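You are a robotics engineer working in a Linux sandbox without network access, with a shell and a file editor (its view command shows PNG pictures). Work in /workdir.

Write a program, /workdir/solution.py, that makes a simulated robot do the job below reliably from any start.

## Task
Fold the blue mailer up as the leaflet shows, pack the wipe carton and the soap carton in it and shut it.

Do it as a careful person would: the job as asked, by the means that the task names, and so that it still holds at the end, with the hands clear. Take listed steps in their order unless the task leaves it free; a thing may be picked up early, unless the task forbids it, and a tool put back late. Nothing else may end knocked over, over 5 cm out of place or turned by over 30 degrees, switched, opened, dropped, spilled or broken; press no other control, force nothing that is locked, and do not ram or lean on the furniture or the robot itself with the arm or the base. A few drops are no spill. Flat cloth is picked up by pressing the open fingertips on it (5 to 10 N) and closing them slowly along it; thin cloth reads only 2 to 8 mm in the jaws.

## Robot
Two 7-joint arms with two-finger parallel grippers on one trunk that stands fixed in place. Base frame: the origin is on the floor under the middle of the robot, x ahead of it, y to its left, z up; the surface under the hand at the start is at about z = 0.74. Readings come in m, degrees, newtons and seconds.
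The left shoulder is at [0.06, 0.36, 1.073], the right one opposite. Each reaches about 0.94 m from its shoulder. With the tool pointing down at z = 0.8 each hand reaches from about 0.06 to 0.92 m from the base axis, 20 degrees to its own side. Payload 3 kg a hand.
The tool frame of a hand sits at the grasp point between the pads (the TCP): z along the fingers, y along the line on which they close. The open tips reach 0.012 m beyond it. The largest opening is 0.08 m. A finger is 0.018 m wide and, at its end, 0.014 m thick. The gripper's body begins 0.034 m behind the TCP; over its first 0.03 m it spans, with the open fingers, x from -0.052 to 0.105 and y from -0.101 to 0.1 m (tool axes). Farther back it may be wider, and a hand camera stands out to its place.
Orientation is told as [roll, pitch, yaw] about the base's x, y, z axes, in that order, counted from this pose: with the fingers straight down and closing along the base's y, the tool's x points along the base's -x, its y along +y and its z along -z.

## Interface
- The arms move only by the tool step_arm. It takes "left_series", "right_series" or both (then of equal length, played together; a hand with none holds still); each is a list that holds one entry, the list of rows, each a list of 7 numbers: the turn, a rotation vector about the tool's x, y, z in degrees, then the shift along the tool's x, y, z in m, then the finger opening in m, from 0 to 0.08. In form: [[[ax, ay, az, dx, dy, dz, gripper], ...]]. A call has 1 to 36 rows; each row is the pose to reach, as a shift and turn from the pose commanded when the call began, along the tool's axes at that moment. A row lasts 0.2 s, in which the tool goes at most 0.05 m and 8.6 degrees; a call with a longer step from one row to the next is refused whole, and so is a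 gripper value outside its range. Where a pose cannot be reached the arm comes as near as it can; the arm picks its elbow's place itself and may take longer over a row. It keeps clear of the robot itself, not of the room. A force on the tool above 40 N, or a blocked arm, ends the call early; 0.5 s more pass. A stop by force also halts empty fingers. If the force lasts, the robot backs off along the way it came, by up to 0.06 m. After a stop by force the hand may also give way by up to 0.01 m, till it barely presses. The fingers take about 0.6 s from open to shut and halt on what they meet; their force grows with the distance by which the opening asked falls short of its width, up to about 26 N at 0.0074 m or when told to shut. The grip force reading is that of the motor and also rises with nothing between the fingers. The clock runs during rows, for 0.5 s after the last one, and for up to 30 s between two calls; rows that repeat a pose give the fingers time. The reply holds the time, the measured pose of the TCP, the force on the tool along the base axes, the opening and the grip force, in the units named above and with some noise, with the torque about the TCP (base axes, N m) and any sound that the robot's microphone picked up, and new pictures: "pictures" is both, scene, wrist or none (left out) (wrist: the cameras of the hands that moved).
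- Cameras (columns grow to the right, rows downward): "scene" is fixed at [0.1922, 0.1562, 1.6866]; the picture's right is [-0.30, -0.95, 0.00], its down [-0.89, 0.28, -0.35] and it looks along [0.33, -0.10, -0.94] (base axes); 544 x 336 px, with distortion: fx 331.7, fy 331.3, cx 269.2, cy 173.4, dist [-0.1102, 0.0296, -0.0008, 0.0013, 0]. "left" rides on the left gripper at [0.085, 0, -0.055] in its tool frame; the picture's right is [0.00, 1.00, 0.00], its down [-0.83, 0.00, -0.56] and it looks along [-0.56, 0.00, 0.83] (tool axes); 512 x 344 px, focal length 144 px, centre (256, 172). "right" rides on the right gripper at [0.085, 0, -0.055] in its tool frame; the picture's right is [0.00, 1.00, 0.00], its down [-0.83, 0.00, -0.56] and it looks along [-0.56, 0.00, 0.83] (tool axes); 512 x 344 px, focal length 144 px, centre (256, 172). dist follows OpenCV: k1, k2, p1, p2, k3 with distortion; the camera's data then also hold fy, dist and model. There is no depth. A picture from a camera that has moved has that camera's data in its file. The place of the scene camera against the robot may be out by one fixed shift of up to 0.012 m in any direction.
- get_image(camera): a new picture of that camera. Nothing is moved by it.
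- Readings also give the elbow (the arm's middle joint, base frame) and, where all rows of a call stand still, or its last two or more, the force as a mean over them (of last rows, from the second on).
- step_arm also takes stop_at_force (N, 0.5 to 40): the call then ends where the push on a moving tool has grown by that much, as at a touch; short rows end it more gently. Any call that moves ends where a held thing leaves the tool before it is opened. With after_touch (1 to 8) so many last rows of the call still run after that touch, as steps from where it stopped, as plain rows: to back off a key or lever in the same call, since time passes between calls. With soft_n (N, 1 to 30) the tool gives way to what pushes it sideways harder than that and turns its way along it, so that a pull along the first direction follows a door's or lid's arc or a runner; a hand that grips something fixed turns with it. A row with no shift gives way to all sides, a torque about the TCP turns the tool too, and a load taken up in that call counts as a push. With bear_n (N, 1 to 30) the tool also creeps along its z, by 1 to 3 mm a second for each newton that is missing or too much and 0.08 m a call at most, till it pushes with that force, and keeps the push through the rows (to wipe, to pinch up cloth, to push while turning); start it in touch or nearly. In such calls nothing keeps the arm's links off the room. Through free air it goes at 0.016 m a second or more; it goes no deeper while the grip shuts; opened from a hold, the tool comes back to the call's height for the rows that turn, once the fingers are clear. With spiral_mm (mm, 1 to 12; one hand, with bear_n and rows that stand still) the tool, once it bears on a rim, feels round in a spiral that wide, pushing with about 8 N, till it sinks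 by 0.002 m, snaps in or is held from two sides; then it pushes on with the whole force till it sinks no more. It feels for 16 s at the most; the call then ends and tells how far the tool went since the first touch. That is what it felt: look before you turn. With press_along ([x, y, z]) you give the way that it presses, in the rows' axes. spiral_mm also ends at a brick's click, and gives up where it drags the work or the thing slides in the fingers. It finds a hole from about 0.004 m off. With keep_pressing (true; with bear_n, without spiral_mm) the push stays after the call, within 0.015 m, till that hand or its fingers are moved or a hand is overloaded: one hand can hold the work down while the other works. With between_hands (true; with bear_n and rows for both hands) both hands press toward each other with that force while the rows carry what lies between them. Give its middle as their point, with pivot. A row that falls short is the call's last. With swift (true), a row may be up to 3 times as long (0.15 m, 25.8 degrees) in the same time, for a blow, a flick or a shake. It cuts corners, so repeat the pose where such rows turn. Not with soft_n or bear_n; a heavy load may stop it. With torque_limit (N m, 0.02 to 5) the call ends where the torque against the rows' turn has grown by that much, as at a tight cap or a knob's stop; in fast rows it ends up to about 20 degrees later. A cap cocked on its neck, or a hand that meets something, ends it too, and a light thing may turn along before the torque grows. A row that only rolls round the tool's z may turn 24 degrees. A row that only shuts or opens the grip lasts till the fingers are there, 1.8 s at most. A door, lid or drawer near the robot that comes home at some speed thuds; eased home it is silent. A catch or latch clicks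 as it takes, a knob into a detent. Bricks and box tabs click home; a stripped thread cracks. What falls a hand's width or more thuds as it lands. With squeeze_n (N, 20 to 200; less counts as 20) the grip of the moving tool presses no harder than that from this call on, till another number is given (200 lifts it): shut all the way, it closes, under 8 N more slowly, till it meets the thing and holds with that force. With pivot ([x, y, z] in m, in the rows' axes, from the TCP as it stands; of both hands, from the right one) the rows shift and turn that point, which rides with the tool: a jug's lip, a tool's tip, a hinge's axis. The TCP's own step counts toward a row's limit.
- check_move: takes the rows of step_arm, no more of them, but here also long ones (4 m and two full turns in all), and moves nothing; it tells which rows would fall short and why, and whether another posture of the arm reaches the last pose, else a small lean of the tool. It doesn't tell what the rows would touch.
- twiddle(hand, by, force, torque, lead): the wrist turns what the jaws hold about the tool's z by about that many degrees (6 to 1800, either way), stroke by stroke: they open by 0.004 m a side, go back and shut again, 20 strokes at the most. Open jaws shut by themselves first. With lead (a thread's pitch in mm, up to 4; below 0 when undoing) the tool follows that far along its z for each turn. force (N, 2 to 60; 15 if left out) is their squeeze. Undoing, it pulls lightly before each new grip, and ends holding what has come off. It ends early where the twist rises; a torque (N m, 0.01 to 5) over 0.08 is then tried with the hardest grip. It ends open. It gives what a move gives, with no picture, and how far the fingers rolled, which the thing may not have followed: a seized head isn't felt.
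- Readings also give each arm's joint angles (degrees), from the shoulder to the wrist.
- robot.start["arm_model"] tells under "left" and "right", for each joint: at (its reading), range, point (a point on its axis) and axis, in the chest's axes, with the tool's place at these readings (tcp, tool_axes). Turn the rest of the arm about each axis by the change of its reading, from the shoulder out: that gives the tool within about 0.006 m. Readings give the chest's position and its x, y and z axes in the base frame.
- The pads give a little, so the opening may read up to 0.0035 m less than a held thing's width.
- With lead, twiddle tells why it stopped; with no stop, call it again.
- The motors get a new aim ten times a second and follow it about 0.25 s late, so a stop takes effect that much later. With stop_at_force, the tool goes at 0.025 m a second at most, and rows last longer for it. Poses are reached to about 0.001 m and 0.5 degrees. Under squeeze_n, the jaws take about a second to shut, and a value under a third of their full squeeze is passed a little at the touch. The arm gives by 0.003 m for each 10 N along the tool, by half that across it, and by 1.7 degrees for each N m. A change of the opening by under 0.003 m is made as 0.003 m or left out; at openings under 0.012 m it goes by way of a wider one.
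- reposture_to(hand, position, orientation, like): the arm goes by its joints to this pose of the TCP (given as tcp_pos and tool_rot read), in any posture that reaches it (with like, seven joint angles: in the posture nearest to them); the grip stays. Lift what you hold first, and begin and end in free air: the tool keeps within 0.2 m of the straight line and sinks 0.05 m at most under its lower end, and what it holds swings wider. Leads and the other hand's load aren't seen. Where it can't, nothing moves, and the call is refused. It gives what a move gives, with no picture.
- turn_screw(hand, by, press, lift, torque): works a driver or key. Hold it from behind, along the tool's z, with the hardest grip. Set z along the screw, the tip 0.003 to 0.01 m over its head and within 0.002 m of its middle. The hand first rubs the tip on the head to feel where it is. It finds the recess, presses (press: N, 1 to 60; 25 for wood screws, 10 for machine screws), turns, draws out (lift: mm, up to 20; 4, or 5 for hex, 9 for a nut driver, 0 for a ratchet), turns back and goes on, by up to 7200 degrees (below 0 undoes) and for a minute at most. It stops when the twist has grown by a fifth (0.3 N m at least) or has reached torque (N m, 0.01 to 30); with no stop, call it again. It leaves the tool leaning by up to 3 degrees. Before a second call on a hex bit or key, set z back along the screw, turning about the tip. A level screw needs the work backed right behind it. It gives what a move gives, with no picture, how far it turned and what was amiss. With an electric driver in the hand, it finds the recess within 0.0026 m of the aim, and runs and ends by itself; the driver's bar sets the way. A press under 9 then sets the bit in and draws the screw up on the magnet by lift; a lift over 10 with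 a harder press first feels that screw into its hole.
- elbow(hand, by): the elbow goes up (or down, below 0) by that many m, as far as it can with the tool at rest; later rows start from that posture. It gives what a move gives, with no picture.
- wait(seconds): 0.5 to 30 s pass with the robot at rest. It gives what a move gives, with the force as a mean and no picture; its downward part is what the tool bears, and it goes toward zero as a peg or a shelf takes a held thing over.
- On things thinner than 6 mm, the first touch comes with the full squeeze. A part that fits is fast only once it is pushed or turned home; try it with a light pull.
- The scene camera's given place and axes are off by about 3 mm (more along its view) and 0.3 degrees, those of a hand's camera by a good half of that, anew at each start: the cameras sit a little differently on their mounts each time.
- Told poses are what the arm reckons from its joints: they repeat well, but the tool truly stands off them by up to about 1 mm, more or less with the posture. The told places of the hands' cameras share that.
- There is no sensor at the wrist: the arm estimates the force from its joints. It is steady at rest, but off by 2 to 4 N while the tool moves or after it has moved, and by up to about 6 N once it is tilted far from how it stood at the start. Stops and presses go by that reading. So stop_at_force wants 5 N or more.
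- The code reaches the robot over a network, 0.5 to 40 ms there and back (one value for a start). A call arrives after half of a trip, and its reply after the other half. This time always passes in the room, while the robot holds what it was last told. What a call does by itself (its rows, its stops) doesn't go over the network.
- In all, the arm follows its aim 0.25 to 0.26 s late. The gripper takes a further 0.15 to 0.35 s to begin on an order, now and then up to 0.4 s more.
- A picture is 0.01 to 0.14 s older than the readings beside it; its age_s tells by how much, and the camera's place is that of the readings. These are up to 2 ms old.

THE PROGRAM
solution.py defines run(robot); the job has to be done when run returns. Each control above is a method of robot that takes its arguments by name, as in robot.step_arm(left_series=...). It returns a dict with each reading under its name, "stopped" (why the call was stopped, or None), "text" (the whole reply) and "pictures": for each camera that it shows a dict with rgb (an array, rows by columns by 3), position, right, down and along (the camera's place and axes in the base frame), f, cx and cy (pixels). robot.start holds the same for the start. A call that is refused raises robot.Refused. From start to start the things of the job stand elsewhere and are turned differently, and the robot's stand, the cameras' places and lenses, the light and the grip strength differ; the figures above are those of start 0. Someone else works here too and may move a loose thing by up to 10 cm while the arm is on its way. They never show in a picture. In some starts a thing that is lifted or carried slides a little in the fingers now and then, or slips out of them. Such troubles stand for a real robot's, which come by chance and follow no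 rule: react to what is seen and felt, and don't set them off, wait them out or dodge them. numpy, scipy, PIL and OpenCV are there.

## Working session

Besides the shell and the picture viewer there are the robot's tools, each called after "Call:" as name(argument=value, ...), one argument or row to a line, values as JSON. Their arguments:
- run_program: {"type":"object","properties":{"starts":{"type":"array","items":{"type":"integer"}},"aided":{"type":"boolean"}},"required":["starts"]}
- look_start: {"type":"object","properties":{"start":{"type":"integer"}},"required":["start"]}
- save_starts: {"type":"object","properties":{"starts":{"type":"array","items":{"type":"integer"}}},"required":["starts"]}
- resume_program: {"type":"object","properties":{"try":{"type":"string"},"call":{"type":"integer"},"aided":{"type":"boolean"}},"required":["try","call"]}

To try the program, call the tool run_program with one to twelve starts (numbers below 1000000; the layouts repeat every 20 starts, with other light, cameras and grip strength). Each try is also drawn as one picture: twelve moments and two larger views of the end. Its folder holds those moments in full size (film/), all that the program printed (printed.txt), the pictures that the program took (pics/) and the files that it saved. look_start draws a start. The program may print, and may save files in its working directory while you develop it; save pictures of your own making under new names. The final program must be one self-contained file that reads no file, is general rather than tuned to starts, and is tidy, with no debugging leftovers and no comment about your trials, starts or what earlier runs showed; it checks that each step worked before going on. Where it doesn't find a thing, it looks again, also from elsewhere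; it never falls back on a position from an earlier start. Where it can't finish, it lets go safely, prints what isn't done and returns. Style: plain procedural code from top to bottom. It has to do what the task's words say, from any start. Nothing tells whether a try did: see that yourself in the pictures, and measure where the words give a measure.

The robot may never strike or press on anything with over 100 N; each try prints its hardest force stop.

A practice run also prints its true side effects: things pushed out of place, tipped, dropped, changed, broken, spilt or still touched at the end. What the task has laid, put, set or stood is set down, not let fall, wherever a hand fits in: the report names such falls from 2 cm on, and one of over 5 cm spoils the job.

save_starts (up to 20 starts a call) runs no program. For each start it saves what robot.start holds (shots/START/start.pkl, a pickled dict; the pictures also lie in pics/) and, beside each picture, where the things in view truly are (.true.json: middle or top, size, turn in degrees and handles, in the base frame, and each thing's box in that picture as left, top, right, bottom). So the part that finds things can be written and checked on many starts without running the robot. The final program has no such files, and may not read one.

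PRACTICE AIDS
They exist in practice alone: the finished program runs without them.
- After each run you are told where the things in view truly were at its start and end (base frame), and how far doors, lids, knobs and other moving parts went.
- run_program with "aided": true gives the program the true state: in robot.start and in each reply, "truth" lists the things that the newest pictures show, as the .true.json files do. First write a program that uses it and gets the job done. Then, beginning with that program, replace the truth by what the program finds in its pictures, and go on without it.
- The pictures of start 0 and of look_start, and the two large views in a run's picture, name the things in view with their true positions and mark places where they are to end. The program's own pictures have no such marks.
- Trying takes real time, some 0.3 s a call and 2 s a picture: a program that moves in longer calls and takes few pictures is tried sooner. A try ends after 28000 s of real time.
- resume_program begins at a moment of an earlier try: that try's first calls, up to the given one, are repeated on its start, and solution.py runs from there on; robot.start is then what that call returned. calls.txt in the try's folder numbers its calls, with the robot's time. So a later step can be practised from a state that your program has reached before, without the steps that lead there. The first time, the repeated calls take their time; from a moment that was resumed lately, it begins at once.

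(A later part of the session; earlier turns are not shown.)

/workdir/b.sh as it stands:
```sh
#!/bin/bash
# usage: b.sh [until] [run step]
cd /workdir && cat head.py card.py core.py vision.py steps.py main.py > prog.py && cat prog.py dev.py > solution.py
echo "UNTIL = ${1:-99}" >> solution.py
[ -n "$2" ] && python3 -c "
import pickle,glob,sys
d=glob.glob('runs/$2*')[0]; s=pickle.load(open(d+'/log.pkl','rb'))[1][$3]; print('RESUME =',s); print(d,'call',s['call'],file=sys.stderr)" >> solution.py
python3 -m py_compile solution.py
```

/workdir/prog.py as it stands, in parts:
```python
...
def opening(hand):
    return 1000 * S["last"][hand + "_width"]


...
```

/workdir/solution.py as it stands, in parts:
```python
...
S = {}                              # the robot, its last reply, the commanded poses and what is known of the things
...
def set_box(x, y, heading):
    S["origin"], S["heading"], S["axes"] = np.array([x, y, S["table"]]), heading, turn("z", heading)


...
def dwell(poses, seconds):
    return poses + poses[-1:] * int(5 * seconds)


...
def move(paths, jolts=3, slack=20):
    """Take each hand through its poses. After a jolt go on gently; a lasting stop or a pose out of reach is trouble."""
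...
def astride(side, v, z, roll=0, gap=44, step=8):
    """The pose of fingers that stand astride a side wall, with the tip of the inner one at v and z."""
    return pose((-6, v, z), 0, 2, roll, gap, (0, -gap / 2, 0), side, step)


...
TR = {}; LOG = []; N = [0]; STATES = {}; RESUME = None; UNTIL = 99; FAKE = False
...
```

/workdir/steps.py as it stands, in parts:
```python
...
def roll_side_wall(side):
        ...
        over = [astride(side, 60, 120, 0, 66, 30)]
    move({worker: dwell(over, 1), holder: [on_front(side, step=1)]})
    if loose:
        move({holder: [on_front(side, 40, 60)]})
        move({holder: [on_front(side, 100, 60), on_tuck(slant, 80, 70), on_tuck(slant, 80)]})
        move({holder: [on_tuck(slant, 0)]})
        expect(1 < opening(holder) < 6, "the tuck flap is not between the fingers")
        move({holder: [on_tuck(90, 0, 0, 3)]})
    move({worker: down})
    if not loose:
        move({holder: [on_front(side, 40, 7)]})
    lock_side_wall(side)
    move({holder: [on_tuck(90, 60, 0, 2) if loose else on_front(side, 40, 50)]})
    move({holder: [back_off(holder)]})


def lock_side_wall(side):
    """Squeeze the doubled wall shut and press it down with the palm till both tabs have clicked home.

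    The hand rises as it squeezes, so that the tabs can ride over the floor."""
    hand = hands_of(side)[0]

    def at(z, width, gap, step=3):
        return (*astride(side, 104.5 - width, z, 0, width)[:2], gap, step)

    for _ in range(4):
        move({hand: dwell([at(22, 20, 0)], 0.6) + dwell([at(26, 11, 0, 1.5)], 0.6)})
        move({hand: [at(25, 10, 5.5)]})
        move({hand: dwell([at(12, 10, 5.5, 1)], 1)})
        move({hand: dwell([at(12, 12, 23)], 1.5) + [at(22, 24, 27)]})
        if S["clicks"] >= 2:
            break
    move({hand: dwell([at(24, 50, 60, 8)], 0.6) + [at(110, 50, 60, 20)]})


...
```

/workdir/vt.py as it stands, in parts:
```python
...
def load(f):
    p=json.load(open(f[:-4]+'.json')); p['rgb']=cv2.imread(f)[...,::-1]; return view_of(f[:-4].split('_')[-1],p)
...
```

```bash
cd /workdir && cat > t21.py <<'E'
import pickle,glob,sys,numpy as np
from scipy.spatial.transform import Rotation as Rot
for run in sorted(glob.glob('runs/%s/log.pkl'%sys.argv[1])):
    L,ST=pickle.load(open(run,'rb'))
    E=[e for e in L if any(w.startswith('lock_side') for w in e['w'])]
    for i,e in enumerate(E):
        h='left' if 'left_series' in e['k'] else 'right'; s=h[0]; sg=1 if s=='l' else -1
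        if e['r'][h+'_ft_force'][2]>12 and e['r'][h+'_width']<0.015:
            t=e['tr']; b=t['blue mailer']; A=Rot.from_euler('z',b['yaw']+90,degrees=True).as_matrix().T
            R=Rot.from_euler('xyz',e['r'][h+'_tool_rot'],degrees=True).as_matrix()
            p=1000*A@(np.array(e['r'][h+'_tcp_pos'])-b['centre']); f=lambda t:'%.1f/%.1f/%.1f'%(t[s+'ow'],t[s+'wt'],t[s+'iw'])
            if len(sys.argv)>2 and s!=sys.argv[2]: continue
            print(run[5:8],run[14:17],s,e['n'],f(E[i-1]['tr']),f(t),f(E[i+1]['tr']),'fw',E[i-1]['tr']['fw'],t['fw'],'w%.1f'%(1000*e['r'][h+'_width']),'g%.0f'%e['r'][h+'_gripper_force'],'%.0f,%.0f'%(p[0],sg*p[1]),'F%.0f'%e['r'][h+'_ft_force'][2],[(x['r'].get('heard') or '').count('click') for x in E[i-2:i+2]])
E
python3 t21.py '0[56][0679]_start2*' r
```

```text
056 200 r 180 90.0/69.6/110.5 89.7/80.3/100.1 89.6/88.0/91.3 fw 83.6 87.4 w9.3 g13 -8,101 F23 [0, 0, 2, 0]
056 201 r 172 90.0/69.7/110.3 89.9/80.2/100.1 89.6/88.3/91.1 fw 84.0 87.6 w9.3 g10 -11,100 F22 [0, 0, 2, 0]
056 209 r 179 90.1/68.1/111.8 90.1/81.9/98.4 89.6/88.6/90.8 fw 84.8 87.4 w9.5 g15 -10,100 F22 [0, 0, 2, 0]
056 212 r 177 90.1/68.1/111.8 90.0/72.4/107.8 89.6/87.3/92.1 fw 84.1 84.1 w9.1 g24 -10,100 F25 [0, 0, 0, 2]
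057 204 r 173 90.1/67.9/112.1 89.9/81.1/99.2 89.6/89.0/90.4 fw 85.3 87.4 w9.4 g19 -10,100 F28 [0, 0, 2, 0]
057 208 r 174 90.0/69.6/110.4 90.3/80.0/100.3 89.6/89.8/89.6 fw 85.3 87.2 w9.3 g19 -10,100 F23 [0, 0, 2, 0]
057 210 r 174 90.0/69.4/110.6 89.7/82.2/98.2 89.6/89.8/89.5 fw 85.2 87.6 w9.5 g15 -7,100 F24 [0, 0, 2, 0]
057 213 r 208 90.0/70.7/109.3 90.1/80.1/100.3 89.6/89.2/90.2 fw 84.4 87.1 w9.1 g21 -8,101 F27 [0, 0, 2, 0]
057 215 r 172 90.1/67.7/112.3 89.7/80.1/100.2 89.6/87.8/91.5 fw 84.2 84.2 w9.2 g21 -11,100 F26 [0, 0, 0, 2]
057 216 r 209 90.1/68.2/111.8 90.3/79.8/100.5 89.6/88.7/90.6 fw 85.2 86.9 w9.4 g24 -10,100 F25 [0, 0, 2, 0]
059 220 r 179 90.1/68.0/112.0 90.0/78.8/101.5 89.6/88.8/90.5 fw 85.0 85.0 w9.2 g23 -9,100 F24 [0, 0, 0, 2]
059 226 r 177 90.1/68.2/111.8 90.0/70.2/109.9 88.6/69.8/91.5 fw 84.4 84.4 w9.0 g26 -9,100 F27 [0, 0, 0, 0]
059 226 r 181 90.1/68.0/112.0 90.1/70.4/109.7 89.6/87.3/92.0 fw 83.8 83.8 w9.0 g25 -11,99 F27 [0, 0, 0, 2]
059 227 r 177 90.0/70.1/109.9 90.0/80.6/99.8 89.6/88.9/90.5 fw 85.2 87.5 w9.3 g17 -9,100 F22 [0, 0, 2, 0]
059 238 r 175 90.1/67.4/112.5 89.7/80.7/99.7 89.6/89.3/90.1 fw 85.2 87.4 w9.3 g18 -11,100 F24 [0, 0, 2, 0]
060 220 r 185 90.1/67.3/112.7 89.8/77.8/102.5 89.6/88.5/90.8 fw 84.9 84.9 w9.2 g23 -9,100 F24 [0, 0, 0, 2]
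060 222 r 185 90.1/67.5/112.5 89.9/70.0/110.0 89.6/89.6/89.7 fw 85.1 85.1 w9.1 g12 -11,100 F27 [0, 0, 0, 2]
060 223 r 186 90.0/68.1/111.9 90.0/69.6/110.4 89.9/69.4/109.4 fw 85.4 85.4 w9.2 g18 -9,100 F27 [0, 0, 0, 0]
060 223 r 190 90.0/68.3/111.6 90.0/69.6/110.4 89.9/69.5/109.1 fw 85.3 85.3 w9.2 g18 -9,100 F27 [0, 0, 0, 0]
060 223 r 194 90.0/68.6/111.4 90.0/69.7/110.4 89.8/69.5/109.0 fw 85.1 85.1 w9.2 g18 -10,100 F27 [0, 0, 0, 0]
060 223 r 198 90.0/68.1/111.8 90.0/69.5/110.5 89.9/69.5/109.1 fw 85.0 85.0 w9.2 g18 -10,100 F28 [0, 0, 0, 0]
060 223 r 244 90.1/68.2/111.8 90.1/80.2/100.2 89.6/89.9/89.4 fw 84.6 87.4 w9.4 g19 -11,100 F23 [0, 0, 2, 0]
060 225 r 168 90.0/69.8/110.2 89.7/80.8/99.6 89.6/88.4/90.9 fw 85.1 87.6 w9.3 g14 -10,100 F23 [0, 0, 2, 0]
060 230 r 192 90.0/69.3/110.8 90.0/79.9/100.4 89.6/88.4/90.9 fw 84.2 84.2 w9.2 g21 -9,100 F25 [0, 0, 2, 0]
060 231 r 180 90.1/68.3/111.7 89.8/81.0/99.4 89.6/89.1/90.3 fw 84.6 87.5 w9.5 g16 -9,100 F24 [0, 0, 2, 0]
```

```bash
cd /workdir && cat > ex.sh <<'E'
#!/bin/bash
# ex.sh run call file : solution.py = program + dev + experiment from that call on
cd /workdir && ./b.sh && python3 - "$@" >> solution.py <<'P'
import pickle,glob,sys,numpy as np
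d=glob.glob('runs/%s*'%sys.argv[1])[0]; L,ST=pickle.load(open(d+'/log.pkl','rb')); n=int(sys.argv[2])
e=next(e for e in L if e['n']>n); st=ST[max(k for k in ST if ST[k]['call']<=n)]
print('''
_run2 = run
def _run(robot):
    S.update(robot=robot, last=robot.start, table=740.0, angles=%r, clicks=0, failures=0, errors={k: np.array(v) for k, v in %r.items()})
    set_box(%r, %r, %r); S['origin'][2] = %r; S['seen'] = dict(S['angles']); N[0] = %d
    for h, c in %r.items(): S[h] = (np.array(c[0]), np.array(c[1]), c[2])
    experiment()
''' % (st['angles'], st['errors'], float(e['o'][0]), float(e['o'][1]), float(np.degrees(np.arctan2(e['a'][1,0], e['a'][0,0]))), float(e['o'][2]), n, {h:(c[0].tolist(), c[1].tolist(), float(c[2])) for h,c in e['c'].items()}))
print(open(sys.argv[3]).read())
P
python3 -m py_compile solution.py
E
chmod +x ex.sh; cat > x1.py <<'E'
def experiment():
    side=-1; hand='right'
    def at(z, width, gap, step=3):
        return (*astride(side, 104.5 - width, z, 0, width)[:2], gap, step)
    def rep(t): print(t, TR['row'], TR['rwt'], TR['riw'], TR['fw'], S['last']['right_ft_force'], S['last']['right_moment'], S['last']['left_ft_force'], S['clicks'])
    for z in (18,15,12,11,10,9):
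        move({hand: dwell([at(z, 12, 23, 1)], 1)}); rep(z)
    move({hand: [at(22, 24, 27)]}); rep('up')
E
./ex.sh 060_start223 187 x1.py; sed -n '186,189p' runs/060_start223/calls.txt | cut -c1-150
```

```text
186 408.0 s step_arm
187 410.9 s step_arm
188 413.8 s step_arm
189 415.1 s step_arm
```

Call:
resume_program(
  try="060_start223",
  call=187,
  aided=true,
)

```text
start 223: the program ran to its end; ended at 457 s after 9 calls; force stops 0; side effects: mailer flap is still touched; picture: runs/061_start223/film.png
truly, at the start (base frame, m): blue mailer middle [0.379, -0.013, 0.741], turned -94.0 degrees; wipe carton middle [0.594, 0.216, 0.749], turned -157.0 degrees; blue mailer inside top [0.383, -0.013, 0.743], turned -94.0 degrees; soap carton middle [0.636, -0.252, 0.749], turned 11.0 degrees; blue mailer right lid wing middle [0.562, -0.14, 0.741], turned to 0.0 degrees (shut 90.0, open 0.0); blue mailer right back ear middle [0.465, -0.147, 0.741], turned to 0.0 degrees (shut 90.0, open 0.0); blue mailer right inner wall middle [0.366, -0.217, 0.741], turned to 0.0 degrees (shut 90.0, open 0.0); blue mailer right wall top middle [0.369, -0.183, 0.741], turned to 0.0 degrees (shut 90.0, open 0.0); blue mailer right outer wall middle [0.371, -0.148, 0.741], turned to 0.0 degrees (shut 90.0, open 0.0); yellow t-shirt middle [0.521, 0.4, 0.772], its own corners (two of the hem, then the upper outer ends) [[0.442, 0.395, 0.741], [0.514, 0.404, 0.741], [0.57, 0.301, 0.741], [0.466, 0.476, 0.741]], the middle of its top edge [0.605, 0.377, 0.745], 20% lying open; blue mailer lid middle [0.568, -0.025, 0.741], turned to -0.0 degrees (shut 90.0, open 0.0); blue mailer back wall middle [0.475, -0.019, 0.741], turned to -0.0 degrees (shut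 90.0, open 0.0); blue mailer tuck flap middle [0.658, -0.03, 0.741], turned to -0.0 degrees (shut 90.0, open 0.0); blue mailer right front ear middle [0.277, -0.135, 0.741], turned to -0.0 degrees (shut 90.0, open 0.0); mailer leaflet middle [0.829, -0.037, 0.873], turned -90.0 degrees; blue mailer left lid wing middle [0.577, 0.09, 0.741], turned to 0.0 degrees (shut 90.0, open 0.0)
truly, at the end (base frame, m): blue mailer middle [0.449, 0.008, 0.742], turned -90.0 degrees; wipe carton middle [0.594, 0.216, 0.749], turned -157.0 degrees; blue mailer inside top [0.453, 0.008, 0.743], turned -90.0 degrees; soap carton middle [0.636, -0.252, 0.749], turned 11.0 degrees; blue mailer right inner wall middle [0.448, -0.088, 0.774], turned to 90.4 degrees (shut 90.0, open 0.0); blue mailer right outer wall middle [0.448, -0.096, 0.773], turned to 89.6 degrees (shut 90.0, open 0.0); blue mailer right front ear middle [0.412, -0.092, 0.773], turned to 89.5 degrees (shut 90.0, open 0.0); blue mailer right wall top middle [0.448, -0.092, 0.805], turned to 88.9 degrees (shut 90.0, open 0.0); blue mailer right back ear middle [0.483, -0.092, 0.771], turned to 89.6 degrees (shut 90.0, open 0.0); blue mailer tuck flap middle [0.501, 0.008, 0.957], turned to 2.1 degrees (shut 90.0, open 0.0); blue mailer front wall middle [0.384, 0.008, 0.773], turned to 88.0 degrees (shut 90.0, open 0.0); blue mailer left lid wing middle [0.508, 0.123, 0.868], turned to 0.0 degrees (shut 90.0, open 0.0); blue mailer right lid wing middle [0.507, -0.108, 0.868], turned to 1.1 degrees (shut 90.0, open 0.0); blue mailer lid middle [0.508, 0.008, 0.867], turned to 2.9 degrees (shut 90.0, open 0.0); blue mailer back wall middle [0.512, 0.008, 0.773], turned to 90.9 degrees (shut 90.0, open 0.0); blue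 mailer left back ear middle [0.484, 0.111, 0.771], turned to 82.7 degrees (shut 90.0, open 0.0)
truly, parts that move: blue mailer right lid wing turns from 90 (shut) to 0 (open) degrees: 0 at the start, 0 to 7.2 on the way, 1.1 at the end; blue mailer right back ear turns from 90 (shut) to 0 (open) degrees: 0 at the start, -1.2 to 142.8 on the way, 89.6 at the end; blue mailer right inner wall turns from 90 (shut) to 0 (open) degrees: 0 at the start, 0 to 110.1 on the way, 90.4 at the end; blue mailer right wall top turns from 90 (shut) to 0 (open) degrees: 0 at the start, -0.3 to 97.5 on the way, 88.9 at the end; blue mailer right outer wall turns from 90 (shut) to 0 (open) degrees: 0 at the start, 0 to 90.4 on the way, 89.6 at the end; blue mailer lid turns from 90 (shut) to 0 (open) degrees: -0 at the start, -1.4 to 12.4 on the way, 2.9 at the end; blue mailer back wall turns from 90 (shut) to 0 (open) degrees: -0 at the start, -0 to 136.6 on the way, 90.9 at the end; blue mailer tuck flap turns from 90 (shut) to 0 (open) degrees: -0 at the start, -0.8 to 2.9 on the way, 2.1 at the end
18 89.5 88.2 91.1 87.9 [-0.2, 2.4, 5.4] [0.0, 0.22, -0.05] [-0.3, -0.9, 1.7] 0
15 89.6 88.2 91.1 87.9 [-0.7, 1.4, 13.5] [0.07, 0.31, -0.06] [0.0, -0.7, 1.4] 0
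12 89.9 89.2 91.1 87.9 [-3.2, 0.9, 21.4] [0.1, 0.3, -0.04] [-0.1, -0.8, 1.0] 0
11 89.9 89.2 91.1 87.9 [-3.1, 0.7, 21.3] [0.1, 0.3, -0.03] [0.0, -0.5, 0.9] 0
10 90.1 89.4 91.0 87.9 [-3.7, 0.9, 24.4] [0.08, 0.26, -0.04] [-0.1, -0.6, 0.8] 0
9 90.4 90.0 90.4 87.9 [-3.9, 0.3, 27.0] [0.06, 0.31, -0.04] [-0.3, -0.4, 0.8] 0
up 89.6 89.0 90.4 87.9 [-2.1, -0.1, 1.2] [0.09, -0.22, -0.2] [-0.2, 0.8, 1.7] 0
lid 2.8 2.9
```

```bash
cd /workdir && cat > x1.py <<'E'
def experiment():
    side=-1; hand='right'
    def at(z, width, gap, step=3):
        return (*astride(side, 104.5 - width, z, 0, width)[:2], gap, step)
    def rep(t): print(t, TR['row'], TR['rwt'], TR['riw'], TR['fw'], S['last']['right_ft_force'][2], opening(hand), S['last']['right_gripper_force'], S['clicks'])
    for g in (5.5, 0, 7, 0, 8, 0, 8.5, 0, 9, 0, 10, 0, 5, 8.2):
        move({hand: dwell([at(26, 10, g)], 1)}); rep(g)
    for z in (20,18,15,12):
        move({hand: dwell([at(z, 10, 8.2, 1)], 0.6)}); rep(z)
    move({hand: [at(22, 24, 27)]}); rep('up')
    raise SystemError
E
./ex.sh 060_start223 184 x1.py
```

```text
(no output)
```

Call:
resume_program(
  try="060_start223",
  call=184,
  aided=true,
)

```text
start 223: the program ran to its end; ended at 439 s after 19 calls; force stops 0; side effects: mailer flap is still touched; picture: runs/062_start223/film.png
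truly, at the start (base frame, m): blue mailer middle [0.379, -0.013, 0.741], turned -94.0 degrees; wipe carton middle [0.594, 0.216, 0.749], turned -157.0 degrees; blue mailer inside top [0.383, -0.013, 0.743], turned -94.0 degrees; soap carton middle [0.636, -0.252, 0.749], turned 11.0 degrees; blue mailer right lid wing middle [0.562, -0.14, 0.741], turned to 0.0 degrees (shut 90.0, open 0.0); blue mailer right back ear middle [0.465, -0.147, 0.741], turned to 0.0 degrees (shut 90.0, open 0.0); blue mailer right inner wall middle [0.366, -0.217, 0.741], turned to 0.0 degrees (shut 90.0, open 0.0); blue mailer right wall top middle [0.369, -0.183, 0.741], turned to 0.0 degrees (shut 90.0, open 0.0); blue mailer right outer wall middle [0.371, -0.148, 0.741], turned to 0.0 degrees (shut 90.0, open 0.0); yellow t-shirt middle [0.521, 0.4, 0.772], its own corners (two of the hem, then the upper outer ends) [[0.442, 0.395, 0.741], [0.514, 0.404, 0.741], [0.57, 0.301, 0.741], [0.466, 0.476, 0.741]], the middle of its top edge [0.605, 0.377, 0.745], 20% lying open; blue mailer lid middle [0.568, -0.025, 0.741], turned to -0.0 degrees (shut 90.0, open 0.0); blue mailer back wall middle [0.475, -0.019, 0.741], turned to -0.0 degrees (shut 90.0, open 0.0); blue mailer tuck flap middle [0.658, -0.03, 0.741], turned to -0.0 degrees (shut 90.0, open 0.0); blue mailer right front ear middle [0.277, -0.135, 0.741], turned to -0.0 degrees (shut 90.0, open 0.0); mailer leaflet middle [0.829, -0.037, 0.873], turned -90.0 degrees; blue mailer left lid wing middle [0.577, 0.09, 0.741], turned to 0.0 degrees (shut 90.0, open 0.0)
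truly, at the end (base frame, m): blue mailer middle [0.448, 0.008, 0.742], turned -90.0 degrees; wipe carton middle [0.594, 0.216, 0.749], turned -157.0 degrees; blue mailer inside top [0.452, 0.008, 0.743], turned -90.0 degrees; soap carton middle [0.636, -0.252, 0.749], turned 11.0 degrees; blue mailer right inner wall middle [0.448, -0.088, 0.774], turned to 93.0 degrees (shut 90.0, open 0.0); blue mailer right outer wall middle [0.448, -0.096, 0.773], turned to 89.6 degrees (shut 90.0, open 0.0); blue mailer right front ear middle [0.411, -0.092, 0.773], turned to 89.5 degrees (shut 90.0, open 0.0); blue mailer right wall top middle [0.448, -0.092, 0.805], turned to 86.3 degrees (shut 90.0, open 0.0); blue mailer right back ear middle [0.482, -0.092, 0.771], turned to 89.6 degrees (shut 90.0, open 0.0); blue mailer tuck flap middle [0.501, 0.008, 0.957], turned to 2.8 degrees (shut 90.0, open 0.0); blue mailer left lid wing middle [0.507, 0.123, 0.868], turned to 0.0 degrees (shut 90.0, open 0.0); blue mailer front wall middle [0.382, 0.008, 0.773], turned to 87.9 degrees (shut 90.0, open 0.0); blue mailer right lid wing middle [0.507, -0.108, 0.868], turned to 1.1 degrees (shut 90.0, open 0.0); blue mailer lid middle [0.507, 0.008, 0.867], turned to 2.2 degrees (shut 90.0, open 0.0); blue mailer back wall middle [0.511, 0.008, 0.773], turned to 90.9 degrees (shut 90.0, open 0.0); blue mailer left back ear middle [0.483, 0.111, 0.771], turned to 82.7 degrees (shut 90.0, open 0.0)
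truly, parts that move: blue mailer right lid wing turns from 90 (shut) to 0 (open) degrees: 0 at the start, 0 to 7.2 on the way, 1.1 at the end; blue mailer right back ear turns from 90 (shut) to 0 (open) degrees: 0 at the start, -1.2 to 142.8 on the way, 89.6 at the end; blue mailer right inner wall turns from 90 (shut) to 0 (open) degrees: 0 at the start, 0 to 110.3 on the way, 93 at the end; blue mailer right wall top turns from 90 (shut) to 0 (open) degrees: 0 at the start, -0.3 to 97.5 on the way, 86.3 at the end; blue mailer right outer wall turns from 90 (shut) to 0 (open) degrees: 0 at the start, 0 to 90.4 on the way, 89.6 at the end; blue mailer lid turns from 90 (shut) to 0 (open) degrees: -0 at the start, -1.4 to 12.4 on the way, 2.2 at the end; blue mailer back wall turns from 90 (shut) to 0 (open) degrees: -0 at the start, -0 to 136.6 on the way, 90.9 at the end; blue mailer tuck flap turns from 90 (shut) to 0 (open) degrees: -0 at the start, -0.8 to 2.9 on the way, 2.8 at the end
5.5 90.0 69.7 110.3 85.6 -1.8 9.2 18.8 0
0 90.0 69.9 110.1 85.6 -0.6 9.0 34.8 0
7 90.0 69.9 110.2 85.6 -0.7 9.4 11.6 0
0 90.0 70.1 109.9 85.6 -0.8 9.0 35.3 0
8 90.0 70.1 109.9 85.5 -1.4 9.4 4.8 0
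0 90.0 70.5 109.6 85.5 -0.7 9.0 35.1 0
8.5 90.0 70.7 109.4 85.5 -0.1 9.4 5.1 0
0 89.9 71.1 109.0 85.5 -0.3 9.0 34.4 0
9 90.0 69.9 110.1 85.4 -0.6 9.4 9.7 0
0 90.0 70.5 109.6 85.4 -0.8 9.0 34.7 0
10 89.7 69.9 105.8 85.3 0.8 12.1 6.7 0
0 90.0 70.2 109.9 85.2 -0.1 9.0 35.0 0
5 90.0 70.1 109.9 85.2 0.2 9.2 18.2 0
8.2 90.0 70.3 109.7 85.2 -0.2 9.4 4.3 0
20 89.7 79.0 101.3 85.2 5.3 9.5 4.4 0
18 89.7 80.2 100.1 87.6 7.2 9.5 4.3 2
15 89.7 80.3 100.0 87.7 15.4 9.5 4.6 2
12 89.7 83.5 96.8 87.8 20.3 9.5 5.4 2
up 89.6 86.3 93.0 87.9 0.7 26.5 0.1 2
```

```bash
cd /workdir && cat > ed.py <<'E'
def sub(f,a,b):
    s=open(f).read(); assert s.count(a)==1,(f,a,s.count(a)); open(f,'w').write(s.replace(a,b))
E
python3 - <<'E'
from ed import sub
sub('steps.py','''    for _ in range(4):
        move({hand: dwell([at(22, 20, 0)], 0.6) + dwell([at(26, 11, 0, 1.5)], 0.6)})
        move({hand: [at(25, 10, 5.5)]})
        move({hand: dwell([at(12, 10, 5.5, 1)], 1)})
        move({hand: dwell([at(12, 12, 23)], 1.5) + [at(22, 24, 27)]})
''','''    for eased in (7.5, 8.5, 6, 8):
        move({hand: dwell([at(22, 20, 0)], 0.6) + dwell([at(26, 11, 0, 1.5)], 0.6)})
        move({hand: [at(25, 10, eased)]})
        move({hand: dwell([at(13, 10, eased, 1)], 1)})
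        move({hand: dwell([at(13, 12, 23)], 1) + [at(22, 12, 23, 1.5), at(13, 12, 23), at(13, 12, 23), at(22, 24, 27)]})
''')
sub('steps.py','''    The hand rises as it squeezes, so that the tabs can ride over the floor."""''','''    The hand rises as it squeezes, so that the tabs ride over the floor, and then eases its grip to bring them over their slots."""''')
sub('steps.py',"    move({worker: down})\n","    move({worker: down}, jolts=1)\n")
E
./b.sh
```

```text
(no output)
```

Call:
run_program(
  starts=[234,237,239,232,233,236],
  aided=true,
)

```text
start 234: the program ran to its end; ended at 790 s after 373 calls; force stops 1, the hardest at 40 N; side effects: none; picture: runs/063_start234/film.png
truly, at the start (base frame, m): blue mailer middle [0.52, 0.01, 0.741], turned -90.0 degrees; wipe carton middle [0.744, 0.233, 0.749], turned 77.0 degrees; blue mailer inside top [0.524, 0.01, 0.743], turned -90.0 degrees; soap carton middle [0.713, -0.208, 0.749], turned 64.0 degrees; blue mailer right inner wall middle [0.52, -0.194, 0.741], turned to 0.0 degrees (shut 90.0, open 0.0); blue mailer right back ear middle [0.614, -0.119, 0.741], turned to 0.0 degrees (shut 90.0, open 0.0); blue mailer right wall top middle [0.52, -0.16, 0.741], turned to 0.0 degrees (shut 90.0, open 0.0); blue mailer right outer wall middle [0.52, -0.125, 0.741], turned to 0.0 degrees (shut 90.0, open 0.0); blue mailer right lid wing middle [0.711, -0.106, 0.741], turned to 0.0 degrees (shut 90.0, open 0.0); yellow t-shirt middle [0.621, 0.449, 0.772], its own corners (two of the hem, then the upper outer ends) [[0.542, 0.445, 0.741], [0.614, 0.453, 0.741], [0.67, 0.351, 0.741], [0.566, 0.526, 0.741]], the middle of its top edge [0.705, 0.427, 0.745], 20% lying open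; blue mailer left inner wall middle [0.52, 0.214, 0.741], turned to 0.0 degrees (shut 90.0, open 0.0); blue mailer left back ear middle [0.614, 0.139, 0.741], turned to 0.0 degrees (shut 90.0, open 0.0); blue mailer right front ear middle [0.426, -0.119, 0.741], turned to -0.0 degrees (shut 90.0, open 0.0); blue mailer left wall top middle [0.52, 0.18, 0.741], turned to 0.0 degrees (shut 90.0, open 0.0); blue mailer left lid wing middle [0.711, 0.126, 0.741], turned to 0.0 degrees (shut 90.0, open 0.0); blue mailer back wall middle [0.616, 0.01, 0.741], turned to -0.0 degrees (shut 90.0, open 0.0)
truly, at the end (base frame, m): blue mailer right wall top middle [0.433, -0.076, 0.805], turned to 87.0 degrees (shut 90.0, open 0.0); blue mailer left wall top middle [0.435, 0.124, 0.805], turned to 89.7 degrees (shut 90.0, open 0.0); blue mailer right outer wall middle [0.433, -0.08, 0.773], turned to 89.6 degrees (shut 90.0, open 0.0); blue mailer left outer wall middle [0.435, 0.127, 0.773], turned to 89.6 degrees (shut 90.0, open 0.0); blue mailer right inner wall middle [0.433, -0.073, 0.774], turned to 92.4 degrees (shut 90.0, open 0.0); blue mailer left lid wing middle [0.435, 0.116, 0.779], turned to 89.9 degrees (shut 90.0, open 0.0); blue mailer left inner wall middle [0.435, 0.12, 0.774], turned to 89.6 degrees (shut 90.0, open 0.0); blue mailer lid middle [0.435, 0.024, 0.802], turned to 90.8 degrees (shut 90.0, open 0.0); yellow t-shirt middle [0.621, 0.449, 0.772], its own corners (two of the hem, then the upper outer ends) [[0.542, 0.445, 0.741], [0.614, 0.453, 0.741], [0.67, 0.351, 0.741], [0.566, 0.526, 0.741]], the middle of its top edge [0.705, 0.427, 0.745], 20% lying open; blue mailer tuck flap middle [0.374, 0.024, 0.772], turned to 90.1 degrees (shut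 90.0, open 0.0); blue mailer front wall middle [0.37, 0.024, 0.773], turned to 89.2 degrees (shut 90.0, open 0.0); blue mailer back wall middle [0.498, 0.023, 0.773], turned to 91.2 degrees (shut 90.0, open 0.0)
truly, parts that move: blue mailer right inner wall turns from 90 (shut) to 0 (open) degrees: 0 at the start, 0 to 109.6 on the way, 92.4 at the end; blue mailer right back ear turns from 90 (shut) to 0 (open) degrees: 0 at the start, -1.2 to 143.8 on the way, 89.6 at the end; blue mailer right wall top turns from 90 (shut) to 0 (open) degrees: 0 at the start, -0.6 to 88.9 on the way, 87 at the end; blue mailer right outer wall turns from 90 (shut) to 0 (open) degrees: 0 at the start, 0 to 90 on the way, 89.6 at the end; blue mailer right lid wing turns from 90 (shut) to 0 (open) degrees: 0 at the start, 0 to 155 on the way, 90 at the end; blue mailer left inner wall turns from 90 (shut) to 0 (open) degrees: 0 at the start, 0 to 107.4 on the way, 89.6 at the end; blue mailer left back ear turns from 90 (shut) to 0 (open) degrees: 0 at the start, -3.4 to 141.9 on the way, 89.6 at the end; blue mailer right front ear turns from 90 (shut) to 0 (open) degrees: -0 at the start, -9.4 to 144 on the way, 89.5 at the end
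 !69 stopped in row 21 (right hand): F at 40 N 
slid -0.5 slid 1.0 The mailer is folded, packed and shut.
lid 90.8 90.8

start 237: the program ran to its end; ended at 728 s after 338 calls; force stops 0; side effects: none; picture: runs/063_start237/film.png
truly, at the start (base frame, m): blue mailer middle [0.458, 0.027, 0.741], turned -109.0 degrees; wipe carton middle [0.642, 0.2, 0.749], turned -64.0 degrees; blue mailer inside top [0.462, 0.026, 0.743], turned -109.0 degrees; soap carton middle [0.648, -0.26, 0.749], turned -12.0 degrees; yellow t-shirt middle [0.571, 0.4, 0.772], its own corners (two of the hem, then the upper outer ends) [[0.492, 0.395, 0.741], [0.564, 0.404, 0.741], [0.62, 0.301, 0.741], [0.516, 0.476, 0.741]], the middle of its top edge [0.655, 0.377, 0.745], 20% lying open; blue mailer left inner wall middle [0.523, 0.221, 0.741], turned to 0.0 degrees (shut 90.0, open 0.0); blue mailer left wall top middle [0.512, 0.188, 0.741], turned to 0.0 degrees (shut 90.0, open 0.0); blue mailer left back ear middle [0.588, 0.119, 0.741], turned to 0.0 degrees (shut 90.0, open 0.0); blue mailer left outer wall middle [0.501, 0.155, 0.741], turned to 0.0 degrees (shut 90.0, open 0.0); blue mailer left lid wing middle [0.676, 0.076, 0.741], turned to 0.0 degrees (shut 90.0, open 0.0); blue mailer right lid wing middle [0.602, -0.143, 0.741], turned to 0.0 degrees (shut 90.0, open 0.0); blue mailer right back ear middle [0.507, -0.125, 0.741], turned to 0.0 degrees (shut 90.0, open 0.0); blue mailer left front ear middle [0.41, 0.179, 0.741], turned to -0.0 degrees (shut 90.0, open 0.0); blue mailer right inner wall middle [0.393, -0.166, 0.741], turned to 0.0 degrees (shut 90.0, open 0.0); blue mailer right wall top middle [0.404, -0.134, 0.741],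 turned to 0.0 degrees (shut 90.0, open 0.0); blue mailer back wall middle [0.549, -0.003, 0.741], turned to -0.0 degrees (shut 90.0, open 0.0)
truly, at the end (base frame, m): blue mailer left wall top middle [0.437, 0.104, 0.805], turned to 89.3 degrees (shut 90.0, open 0.0); blue mailer right wall top middle [0.439, -0.096, 0.805], turned to 88.2 degrees (shut 90.0, open 0.0); blue mailer left outer wall middle [0.437, 0.107, 0.773], turned to 89.6 degrees (shut 90.0, open 0.0); blue mailer right outer wall middle [0.439, -0.1, 0.773], turned to 89.6 degrees (shut 90.0, open 0.0); blue mailer left inner wall middle [0.437, 0.1, 0.774], turned to 90.1 degrees (shut 90.0, open 0.0); blue mailer right inner wall middle [0.439, -0.092, 0.774], turned to 91.2 degrees (shut 90.0, open 0.0); yellow t-shirt middle [0.571, 0.4, 0.772], its own corners (two of the hem, then the upper outer ends) [[0.492, 0.395, 0.741], [0.564, 0.404, 0.741], [0.62, 0.301, 0.741], [0.516, 0.476, 0.741]], the middle of its top edge [0.655, 0.377, 0.745], 20% lying open; blue mailer lid middle [0.438, 0.004, 0.802], turned to 90.9 degrees (shut 90.0, open 0.0); blue mailer back wall middle [0.501, 0.005, 0.773], turned to 91.2 degrees (shut 90.0, open 0.0); blue mailer front wall middle [0.373, 0.003, 0.773], turned to 89.2 degrees (shut 90.0, open 0.0)
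truly, parts that move: blue mailer left inner wall turns from 90 (shut) to 0 (open) degrees: 0 at the start, 0 to 109.8 on the way, 90.1 at the end; blue mailer left wall top turns from 90 (shut) to 0 (open) degrees: 0 at the start, -0.4 to 98.7 on the way, 89.3 at the end; blue mailer left back ear turns from 90 (shut) to 0 (open) degrees: 0 at the start, -3.2 to 142.7 on the way, 89.6 at the end; blue mailer left outer wall turns from 90 (shut) to 0 (open) degrees: 0 at the start, 0 to 90 on the way, 89.6 at the end; blue mailer left lid wing turns from 90 (shut) to 0 (open) degrees: 0 at the start, 0 to 155.3 on the way, 90.2 at the end; blue mailer right lid wing turns from 90 (shut) to 0 (open) degrees: 0 at the start, 0 to 154.5 on the way, 89.6 at the end; blue mailer right back ear turns from 90 (shut) to 0 (open) degrees: 0 at the start, -1.1 to 142.6 on the way, 89.6 at the end; blue mailer left front ear turns from 90 (shut) to 0 (open) degrees: -0 at the start, -14 to 145 on the way, 89.6 at the end
slid 0.0 slid 1.5 The mailer is folded, packed and shut.
lid 90.9 90.9

start 239: the program ran to its end; ended at 870 s after 398 calls; force stops 2, the hardest at 46 N; side effects: none; picture: runs/063_start239/film.png
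truly, at the start (base frame, m): blue mailer middle [0.449, 0.003, 0.741], turned -109.0 degrees; wipe carton middle [0.65, 0.205, 0.749], turned 92.0 degrees; blue mailer inside top [0.453, 0.001, 0.743], turned -109.0 degrees; soap carton middle [0.677, -0.283, 0.749], turned -10.0 degrees; blue mailer left inner wall middle [0.517, 0.195, 0.741], turned to 0.0 degrees (shut 90.0, open 0.0); blue mailer left wall top middle [0.505, 0.163, 0.741], turned to 0.0 degrees (shut 90.0, open 0.0); blue mailer left outer wall middle [0.494, 0.13, 0.741], turned to 0.0 degrees (shut 90.0, open 0.0); blue mailer left front ear middle [0.403, 0.155, 0.741], turned to -0.0 degrees (shut 90.0, open 0.0); yellow t-shirt middle [0.571, 0.4, 0.772], its own corners (two of the hem, then the upper outer ends) [[0.492, 0.395, 0.741], [0.564, 0.404, 0.741], [0.62, 0.301, 0.741], [0.516, 0.476, 0.741]], the middle of its top edge [0.655, 0.377, 0.745], 20% lying open; blue mailer left back ear middle [0.58, 0.093, 0.741], turned to 0.0 degrees (shut 90.0, open 0.0); blue mailer right back ear middle [0.495, -0.15, 0.741], turned to 0.0 degrees (shut 90.0, open 0.0); blue mailer right wall top middle [0.392, -0.158, 0.741], turned to 0.0 degrees (shut 90.0, open 0.0); blue mailer right outer wall middle [0.404, -0.125, 0.741], turned to 0.0 degrees (shut 90.0, open 0.0); blue mailer right inner wall middle [0.381, -0.19, 0.741], turned to 0.0 degrees (shut 90.0, open 0.0); blue mailer right lid wing middle [0.59, -0.17, 0.741], turned to 0.0 degrees (shut 90.0, open 0.0); blue mailer front wall middle [0.359, 0.034, 0.741], turned to 0.0 degrees (shut 90.0, open 0.0)
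truly, at the end (base frame, m): blue mailer right wall top middle [0.435, -0.097, 0.805], turned to 88.5 degrees (shut 90.0, open 0.0); blue mailer left wall top middle [0.439, 0.104, 0.805], turned to 90.0 degrees (shut 90.0, open 0.0); blue mailer right outer wall middle [0.434, -0.1, 0.773], turned to 89.6 degrees (shut 90.0, open 0.0); blue mailer left outer wall middle [0.439, 0.107, 0.773], turned to 89.6 degrees (shut 90.0, open 0.0); blue mailer right inner wall middle [0.435, -0.093, 0.774], turned to 90.8 degrees (shut 90.0, open 0.0); blue mailer left inner wall middle [0.439, 0.1, 0.773], turned to 89.3 degrees (shut 90.0, open 0.0); yellow t-shirt middle [0.571, 0.4, 0.772], its own corners (two of the hem, then the upper outer ends) [[0.492, 0.395, 0.741], [0.564, 0.404, 0.741], [0.62, 0.301, 0.741], [0.516, 0.476, 0.741]], the middle of its top edge [0.655, 0.377, 0.745], 20% lying open; blue mailer lid middle [0.437, 0.004, 0.802], turned to 90.9 degrees (shut 90.0, open 0.0); blue mailer front wall middle [0.372, 0.005, 0.773], turned to 89.2 degrees (shut 90.0, open 0.0)
truly, parts that move: blue mailer left inner wall turns from 90 (shut) to 0 (open) degrees: 0 at the start, 0 to 106 on the way, 89.3 at the end; blue mailer left wall top turns from 90 (shut) to 0 (open) degrees: 0 at the start, -0.3 to 98.1 on the way, 90 at the end; blue mailer left outer wall turns from 90 (shut) to 0 (open) degrees: 0 at the start, 0 to 89.9 on the way, 89.6 at the end; blue mailer left front ear turns from 90 (shut) to 0 (open) degrees: -0 at the start, -12.6 to 143.7 on the way, 89.6 at the end; blue mailer left back ear turns from 90 (shut) to 0 (open) degrees: 0 at the start, -2.8 to 143 on the way, 89.6 at the end; blue mailer right back ear turns from 90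 (shut) to 0 (open) degrees: 0 at the start, -1.2 to 143.9 on the way, 89.6 at the end; blue mailer right wall top turns from 90 (shut) to 0 (open) degrees: 0 at the start, -0.3 to 91.7 on the way, 88.5 at the end; blue mailer right outer wall turns from 90 (shut) to 0 (open) degrees: 0 at the start, 0 to 90.5 on the way, 89.6 at the end
 !204 stopped in row 19 (right hand): F at 46 N 
 !205 stopped in row 9 (right hand): F at 44 N 
Trying to roll the right wall: stopped in row 9 (right hand): the force on the tool passed its limit at 44 N (the readings are from after the stop); the commanded pose is now the measured one
slid -0.5 slid 3.0 The mailer is folded, packed and shut.
lid 90.9 90.9

start 232: the program ran to its end; ended at 805 s after 377 calls; force stops 0; side effects: none; picture: runs/063_start232/film.png
truly, at the start (base frame, m): blue mailer middle [0.441, 0.17, 0.741], turned -128.0 degrees; wipe carton middle [0.703, 0.28, 0.749], turned 122.0 degrees; blue mailer inside top [0.444, 0.167, 0.743], turned -128.0 degrees; soap carton middle [0.67, -0.184, 0.749], turned 168.0 degrees; blue mailer left inner wall middle [0.567, 0.33, 0.741], turned to 0.0 degrees (shut 90.0, open 0.0); blue mailer left wall top middle [0.545, 0.303, 0.741], turned to 0.0 degrees (shut 90.0, open 0.0); yellow t-shirt middle [0.571, 0.499, 0.772], its own corners (two of the hem, then the upper outer ends) [[0.492, 0.495, 0.741], [0.564, 0.503, 0.741], [0.62, 0.401, 0.741], [0.516, 0.576, 0.741]], the middle of its top edge [0.655, 0.477, 0.745], 20% lying open; blue mailer left outer wall middle [0.524, 0.276, 0.741], turned to 0.0 degrees (shut 90.0, open 0.0); blue mailer left back ear middle [0.594, 0.213, 0.741], turned to 0.0 degrees (shut 90.0,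 open 0.0); blue mailer left front ear middle [0.446, 0.329, 0.741], turned to -0.0 degrees (shut 90.0, open 0.0); blue mailer right lid wing middle [0.519, -0.039, 0.741], turned to 0.0 degrees (shut 90.0, open 0.0); blue mailer tuck flap middle [0.661, -0.003, 0.741], turned to -0.0 degrees (shut 90.0, open 0.0); blue mailer left lid wing middle [0.662, 0.143, 0.741], turned to 0.0 degrees (shut 90.0, open 0.0); blue mailer lid middle [0.59, 0.053, 0.741], turned to -0.0 degrees (shut 90.0, open 0.0); blue mailer back wall middle [0.516, 0.111, 0.741], turned to -0.0 degrees (shut 90.0, open 0.0); blue mailer right back ear middle [0.435, 0.01, 0.741], turned to 0.0 degrees (shut 90.0, open 0.0)
truly, at the end (base frame, m): blue mailer right wall top middle [0.431, -0.101, 0.805], turned to 89.0 degrees (shut 90.0, open 0.0); blue mailer left wall top middle [0.427, 0.099, 0.805], turned to 89.7 degrees (shut 90.0, open 0.0); blue mailer right outer wall middle [0.431, -0.105, 0.773], turned to 89.6 degrees (shut 90.0, open 0.0); blue mailer left outer wall middle [0.426, 0.102, 0.773], turned to 89.6 degrees (shut 90.0, open 0.0); blue mailer right inner wall middle [0.431, -0.097, 0.774], turned to 90.3 degrees (shut 90.0, open 0.0); blue mailer right lid wing middle [0.43, -0.092, 0.779], turned to 91.5 degrees (shut 90.0, open 0.0); blue mailer left lid wing middle [0.427, 0.091, 0.779], turned to 90.4 degrees (shut 90.0, open 0.0); blue mailer left inner wall middle [0.427, 0.095, 0.774], turned to 89.6 degrees (shut 90.0, open 0.0); blue mailer lid middle [0.429, -0.001, 0.803], turned to 90.6 degrees (shut 90.0, open 0.0); blue mailer front wall middle [0.364, -0.002, 0.773], turned to 89.3 degrees (shut 90.0, open 0.0); yellow t-shirt middle [0.571, 0.499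, 0.772], its own corners (two of the hem, then the upper outer ends) [[0.492, 0.495, 0.741], [0.564, 0.503, 0.741], [0.62, 0.401, 0.741], [0.516, 0.576, 0.741]], the middle of its top edge [0.655, 0.477, 0.745], 20% lying open
truly, parts that move: blue mailer left inner wall turns from 90 (shut) to 0 (open) degrees: 0 at the start, 0 to 103 on the way, 89.6 at the end; blue mailer left wall top turns from 90 (shut) to 0 (open) degrees: 0 at the start, -0.4 to 98.1 on the way, 89.7 at the end; blue mailer left outer wall turns from 90 (shut) to 0 (open) degrees: 0 at the start, -0.2 to 89.9 on the way, 89.6 at the end; blue mailer left back ear turns from 90 (shut) to 0 (open) degrees: 0 at the start, -1.2 to 143.6 on the way, 89.6 at the end; blue mailer left front ear turns from 90 (shut) to 0 (open) degrees: -0 at the start, -14.6 to 142.6 on the way, 89.6 at the end; blue mailer right lid wing turns from 90 (shut) to 0 (open) degrees: 0 at the start, 0 to 157.3 on the way, 91.5 at the end; blue mailer tuck flap turns from 90 (shut) to 0 (open) degrees: -0 at the start, -0.5 to 155 on the way, 90.3 at the end; blue mailer left lid wing turns from 90 (shut) to 0 (open) degrees: 0 at the start, 0 to 155.4 on the way, 90.4 at the end
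slid -1.5 slid 2.0 The mailer is folded, packed and shut.
lid 90.6 90.6

start 233: the program ran to its end; ended at 748 s after 356 calls; force stops 0; side effects: none; picture: runs/063_start233/film.png
truly, at the start (base frame, m): blue mailer middle [0.399, -0.025, 0.741], turned -105.0 degrees; wipe carton middle [0.624, 0.166, 0.749], turned 2.0 degrees; blue mailer inside top [0.403, -0.026, 0.743], turned -105.0 degrees; soap carton middle [0.621, -0.301, 0.749], turned -15.0 degrees; blue mailer left inner wall middle [0.451, 0.173, 0.741], turned to 0.0 degrees (shut 90.0, open 0.0); blue mailer left wall top middle [0.442, 0.14, 0.741], turned to 0.0 degrees (shut 90.0, open 0.0); blue mailer left back ear middle [0.523, 0.076, 0.741], turned to 0.0 degrees (shut 90.0, open 0.0); blue mailer left outer wall middle [0.433, 0.106, 0.741], turned to 0.0 degrees (shut 90.0, open 0.0); blue mailer left lid wing middle [0.613, 0.039, 0.741], turned to 0.0 degrees (shut 90.0, open 0.0); yellow t-shirt middle [0.521, 0.349, 0.772], its own corners (two of the hem, then the upper outer ends) [[0.442, 0.345, 0.741], [0.514, 0.353, 0.741], [0.57, 0.251, 0.741], [0.466, 0.426, 0.741]], the middle of its top edge [0.605, 0.327, 0.745], 20% lying open; blue mailer left front ear middle [0.341, 0.124, 0.741], turned to -0.0 degrees (shut 90.0, open 0.0); blue mailer right lid wing middle [0.555, -0.185, 0.741], turned to 0.0 degrees (shut 90.0, open 0.0); blue mailer back wall middle [0.492, -0.049, 0.741], turned to -0.0 degrees (shut 90.0, open 0.0); blue mailer tuck flap middle [0.67, -0.095, 0.741], turned to -0.0 degrees (shut 90.0, open 0.0); blue mailer lid middle [0.583, -0.073, 0.741], turned to -0.0 degrees (shut 90.0, open 0.0); blue mailer right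 back ear middle [0.458, -0.173, 0.741], turned to 0.0 degrees (shut 90.0, open 0.0)
truly, at the end (base frame, m): blue mailer left wall top middle [0.427, 0.103, 0.805], turned to 89.6 degrees (shut 90.0, open 0.0); blue mailer right wall top middle [0.428, -0.098, 0.805], turned to 87.9 degrees (shut 90.0, open 0.0); yellow t-shirt middle [0.521, 0.349, 0.771], its own corners (two of the hem, then the upper outer ends) [[0.442, 0.345, 0.741], [0.514, 0.353, 0.741], [0.57, 0.251, 0.741], [0.466, 0.426, 0.741]], the middle of its top edge [0.605, 0.327, 0.745], 20% lying open; blue mailer left outer wall middle [0.427, 0.106, 0.773], turned to 89.6 degrees (shut 90.0, open 0.0); blue mailer right outer wall middle [0.428, -0.101, 0.773], turned to 89.6 degrees (shut 90.0, open 0.0); blue mailer left inner wall middle [0.427, 0.099, 0.774], turned to 89.7 degrees (shut 90.0, open 0.0); blue mailer right inner wall middle [0.428, -0.094, 0.774], turned to 91.4 degrees (shut 90.0, open 0.0); blue mailer lid middle [0.428, 0.003, 0.803], turned to 90.6 degrees (shut 90.0, open 0.0); blue mailer back wall middle [0.491, 0.003, 0.773], turned to 91.1 degrees (shut 90.0, open 0.0); blue mailer front wall middle [0.363, 0.002, 0.773], turned to 89.3 degrees (shut 90.0, open 0.0); folded yellow t-shirt middle [0.548, 0.61, 0.771], turned -89.0 degrees; mailer leaflet middle [0.837, -0.073, 0.873], turned -89.0 degrees
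truly, parts that move: blue mailer left inner wall turns from 90 (shut) to 0 (open) degrees: 0 at the start, 0 to 104.3 on the way, 89.7 at the end; blue mailer left wall top turns from 90 (shut) to 0 (open) degrees: 0 at the start, -0.3 to 98 on the way, 89.6 at the end; blue mailer left back ear turns from 90 (shut) to 0 (open) degrees: 0 at the start, -3 to 145 on the way, 89.6 at the end; blue mailer left outer wall turns from 90 (shut) to 0 (open) degrees: 0 at the start, -0.5 to 89.8 on the way, 89.6 at the end; blue mailer left lid wing turns from 90 (shut) to 0 (open) degrees: 0 at the start, 0 to 155 on the way, 90.2 at the end; blue mailer left front ear turns from 90 (shut) to 0 (open) degrees: -0 at the start, -17.2 to 143.5 on the way, 89.6 at the end; blue mailer right lid wing turns from 90 (shut) to 0 (open) degrees: 0 at the start, 0 to 155.7 on the way, 90.8 at the end; blue mailer back wall turns from 90 (shut) to 0 (open) degrees: -0 at the start, -0 to 91.2 on the way, 91.1 at the end
slid 2.0 slid 2.0 The mailer is folded, packed and shut.
lid 90.6 90.6

start 236: the program ran to its end; ended at 862 s after 401 calls; force stops 0; side effects: none; picture: runs/063_start236/film.png
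truly, at the start (base frame, m): blue mailer middle [0.418, -0.028, 0.741], turned -97.0 degrees; wipe carton middle [0.588, 0.191, 0.749], turned 104.0 degrees; blue mailer inside top [0.422, -0.028, 0.743], turned -97.0 degrees; soap carton middle [0.556, -0.284, 0.749], turned -175.0 degrees; blue mailer right lid wing middle [0.593, -0.166, 0.741], turned to 0.0 degrees (shut 90.0, open 0.0); blue mailer right back ear middle [0.495, -0.167, 0.741], turned to 0.0 degrees (shut 90.0, open 0.0); blue mailer left back ear middle [0.527, 0.088, 0.741], turned to 0.0 degrees (shut 90.0, open 0.0); blue mailer left lid wing middle [0.621, 0.063, 0.741], turned to 0.0 degrees (shut 90.0, open 0.0); blue mailer left wall top middle [0.439, 0.141, 0.741], turned to 0.0 degrees (shut 90.0, open 0.0); blue mailer left inner wall middle [0.443, 0.175, 0.741], turned to 0.0 degrees (shut 90.0, open 0.0); blue mailer left outer wall middle [0.434, 0.106, 0.741], turned to 0.0 degrees (shut 90.0, open 0.0); blue mailer right inner wall middle [0.392, -0.23, 0.741], turned to 0.0 degrees (shut 90.0, open 0.0); blue mailer right wall top middle [0.397, -0.196, 0.741], turned to 0.0 degrees (shut 90.0, open 0.0); blue mailer lid middle [0.606, -0.051, 0.741], turned to 0.0 degrees (shut 90.0, open 0.0); blue mailer right outer wall middle [0.401, -0.162, 0.741], turned to 0.0 degrees (shut 90.0, open 0.0); blue mailer back wall middle [0.512, -0.04, 0.741], turned to -0.0 degrees (shut 90.0, open 0.0)
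truly, at the end (base frame, m): blue mailer left wall top middle [0.437, 0.106, 0.805], turned to 89.8 degrees (shut 90.0, open 0.0); blue mailer right wall top middle [0.438, -0.095, 0.805], turned to 88.1 degrees (shut 90.0, open 0.0); blue mailer left outer wall middle [0.437, 0.109, 0.773], turned to 89.6 degrees (shut 90.0, open 0.0); blue mailer right outer wall middle [0.438, -0.098, 0.773], turned to 89.6 degrees (shut 90.0, open 0.0); blue mailer left lid wing middle [0.437, 0.097, 0.779], turned to 90.1 degrees (shut 90.0, open 0.0); blue mailer left inner wall middle [0.437, 0.102, 0.774], turned to 89.5 degrees (shut 90.0, open 0.0); blue mailer right inner wall middle [0.438, -0.091, 0.774], turned to 91.3 degrees (shut 90.0, open 0.0); yellow t-shirt middle [0.521, 0.4, 0.772], its own corners (two of the hem, then the upper outer ends) [[0.442, 0.395, 0.741], [0.514, 0.404, 0.741], [0.57, 0.301, 0.741], [0.466, 0.476, 0.741]], the middle of its top edge [0.605, 0.377, 0.745], 20% lying open; blue mailer lid middle [0.438, 0.005, 0.803], turned to 90.4 degrees (shut 90.0, open 0.0); blue mailer front wall middle [0.373, 0.005, 0.773], turned to 89.3 degrees (shut 90.0, open 0.0); folded yellow t-shirt middle [0.548, 0.661, 0.771], turned -89.0 degrees
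truly, parts that move: blue mailer right lid wing turns from 90 (shut) to 0 (open) degrees: 0 at the start, 0 to 154.4 on the way, 89.8 at the end; blue mailer right back ear turns from 90 (shut) to 0 (open) degrees: 0 at the start, -1.2 to 143.8 on the way, 89.6 at the end; blue mailer left back ear turns from 90 (shut) to 0 (open) degrees: 0 at the start, -3.3 to 143.2 on the way, 89.6 at the end; blue mailer left lid wing turns from 90 (shut) to 0 (open) degrees: 0 at the start, 0 to 155.3 on the way, 90.1 at the end; blue mailer left wall top turns from 90 (shut) to 0 (open) degrees: 0 at the start, -0.3 to 98.7 on the way, 89.8 at the end; blue mailer left inner wall turns from 90 (shut) to 0 (open) degrees: 0 at the start, 0 to 109.6 on the way, 89.5 at the end; blue mailer left outer wall turns from 90 (shut) to 0 (open) degrees: 0 at the start, -0.3 to 90.4 on the way, 89.6 at the end; blue mailer right inner wall turns from 90 (shut) to 0 (open) degrees: 0 at the start, 0 to 111.6 on the way, 91.3 at the end
slid -1.0 slid 1.5 The mailer is folded, packed and shut.
lid 90.4 90.4
```

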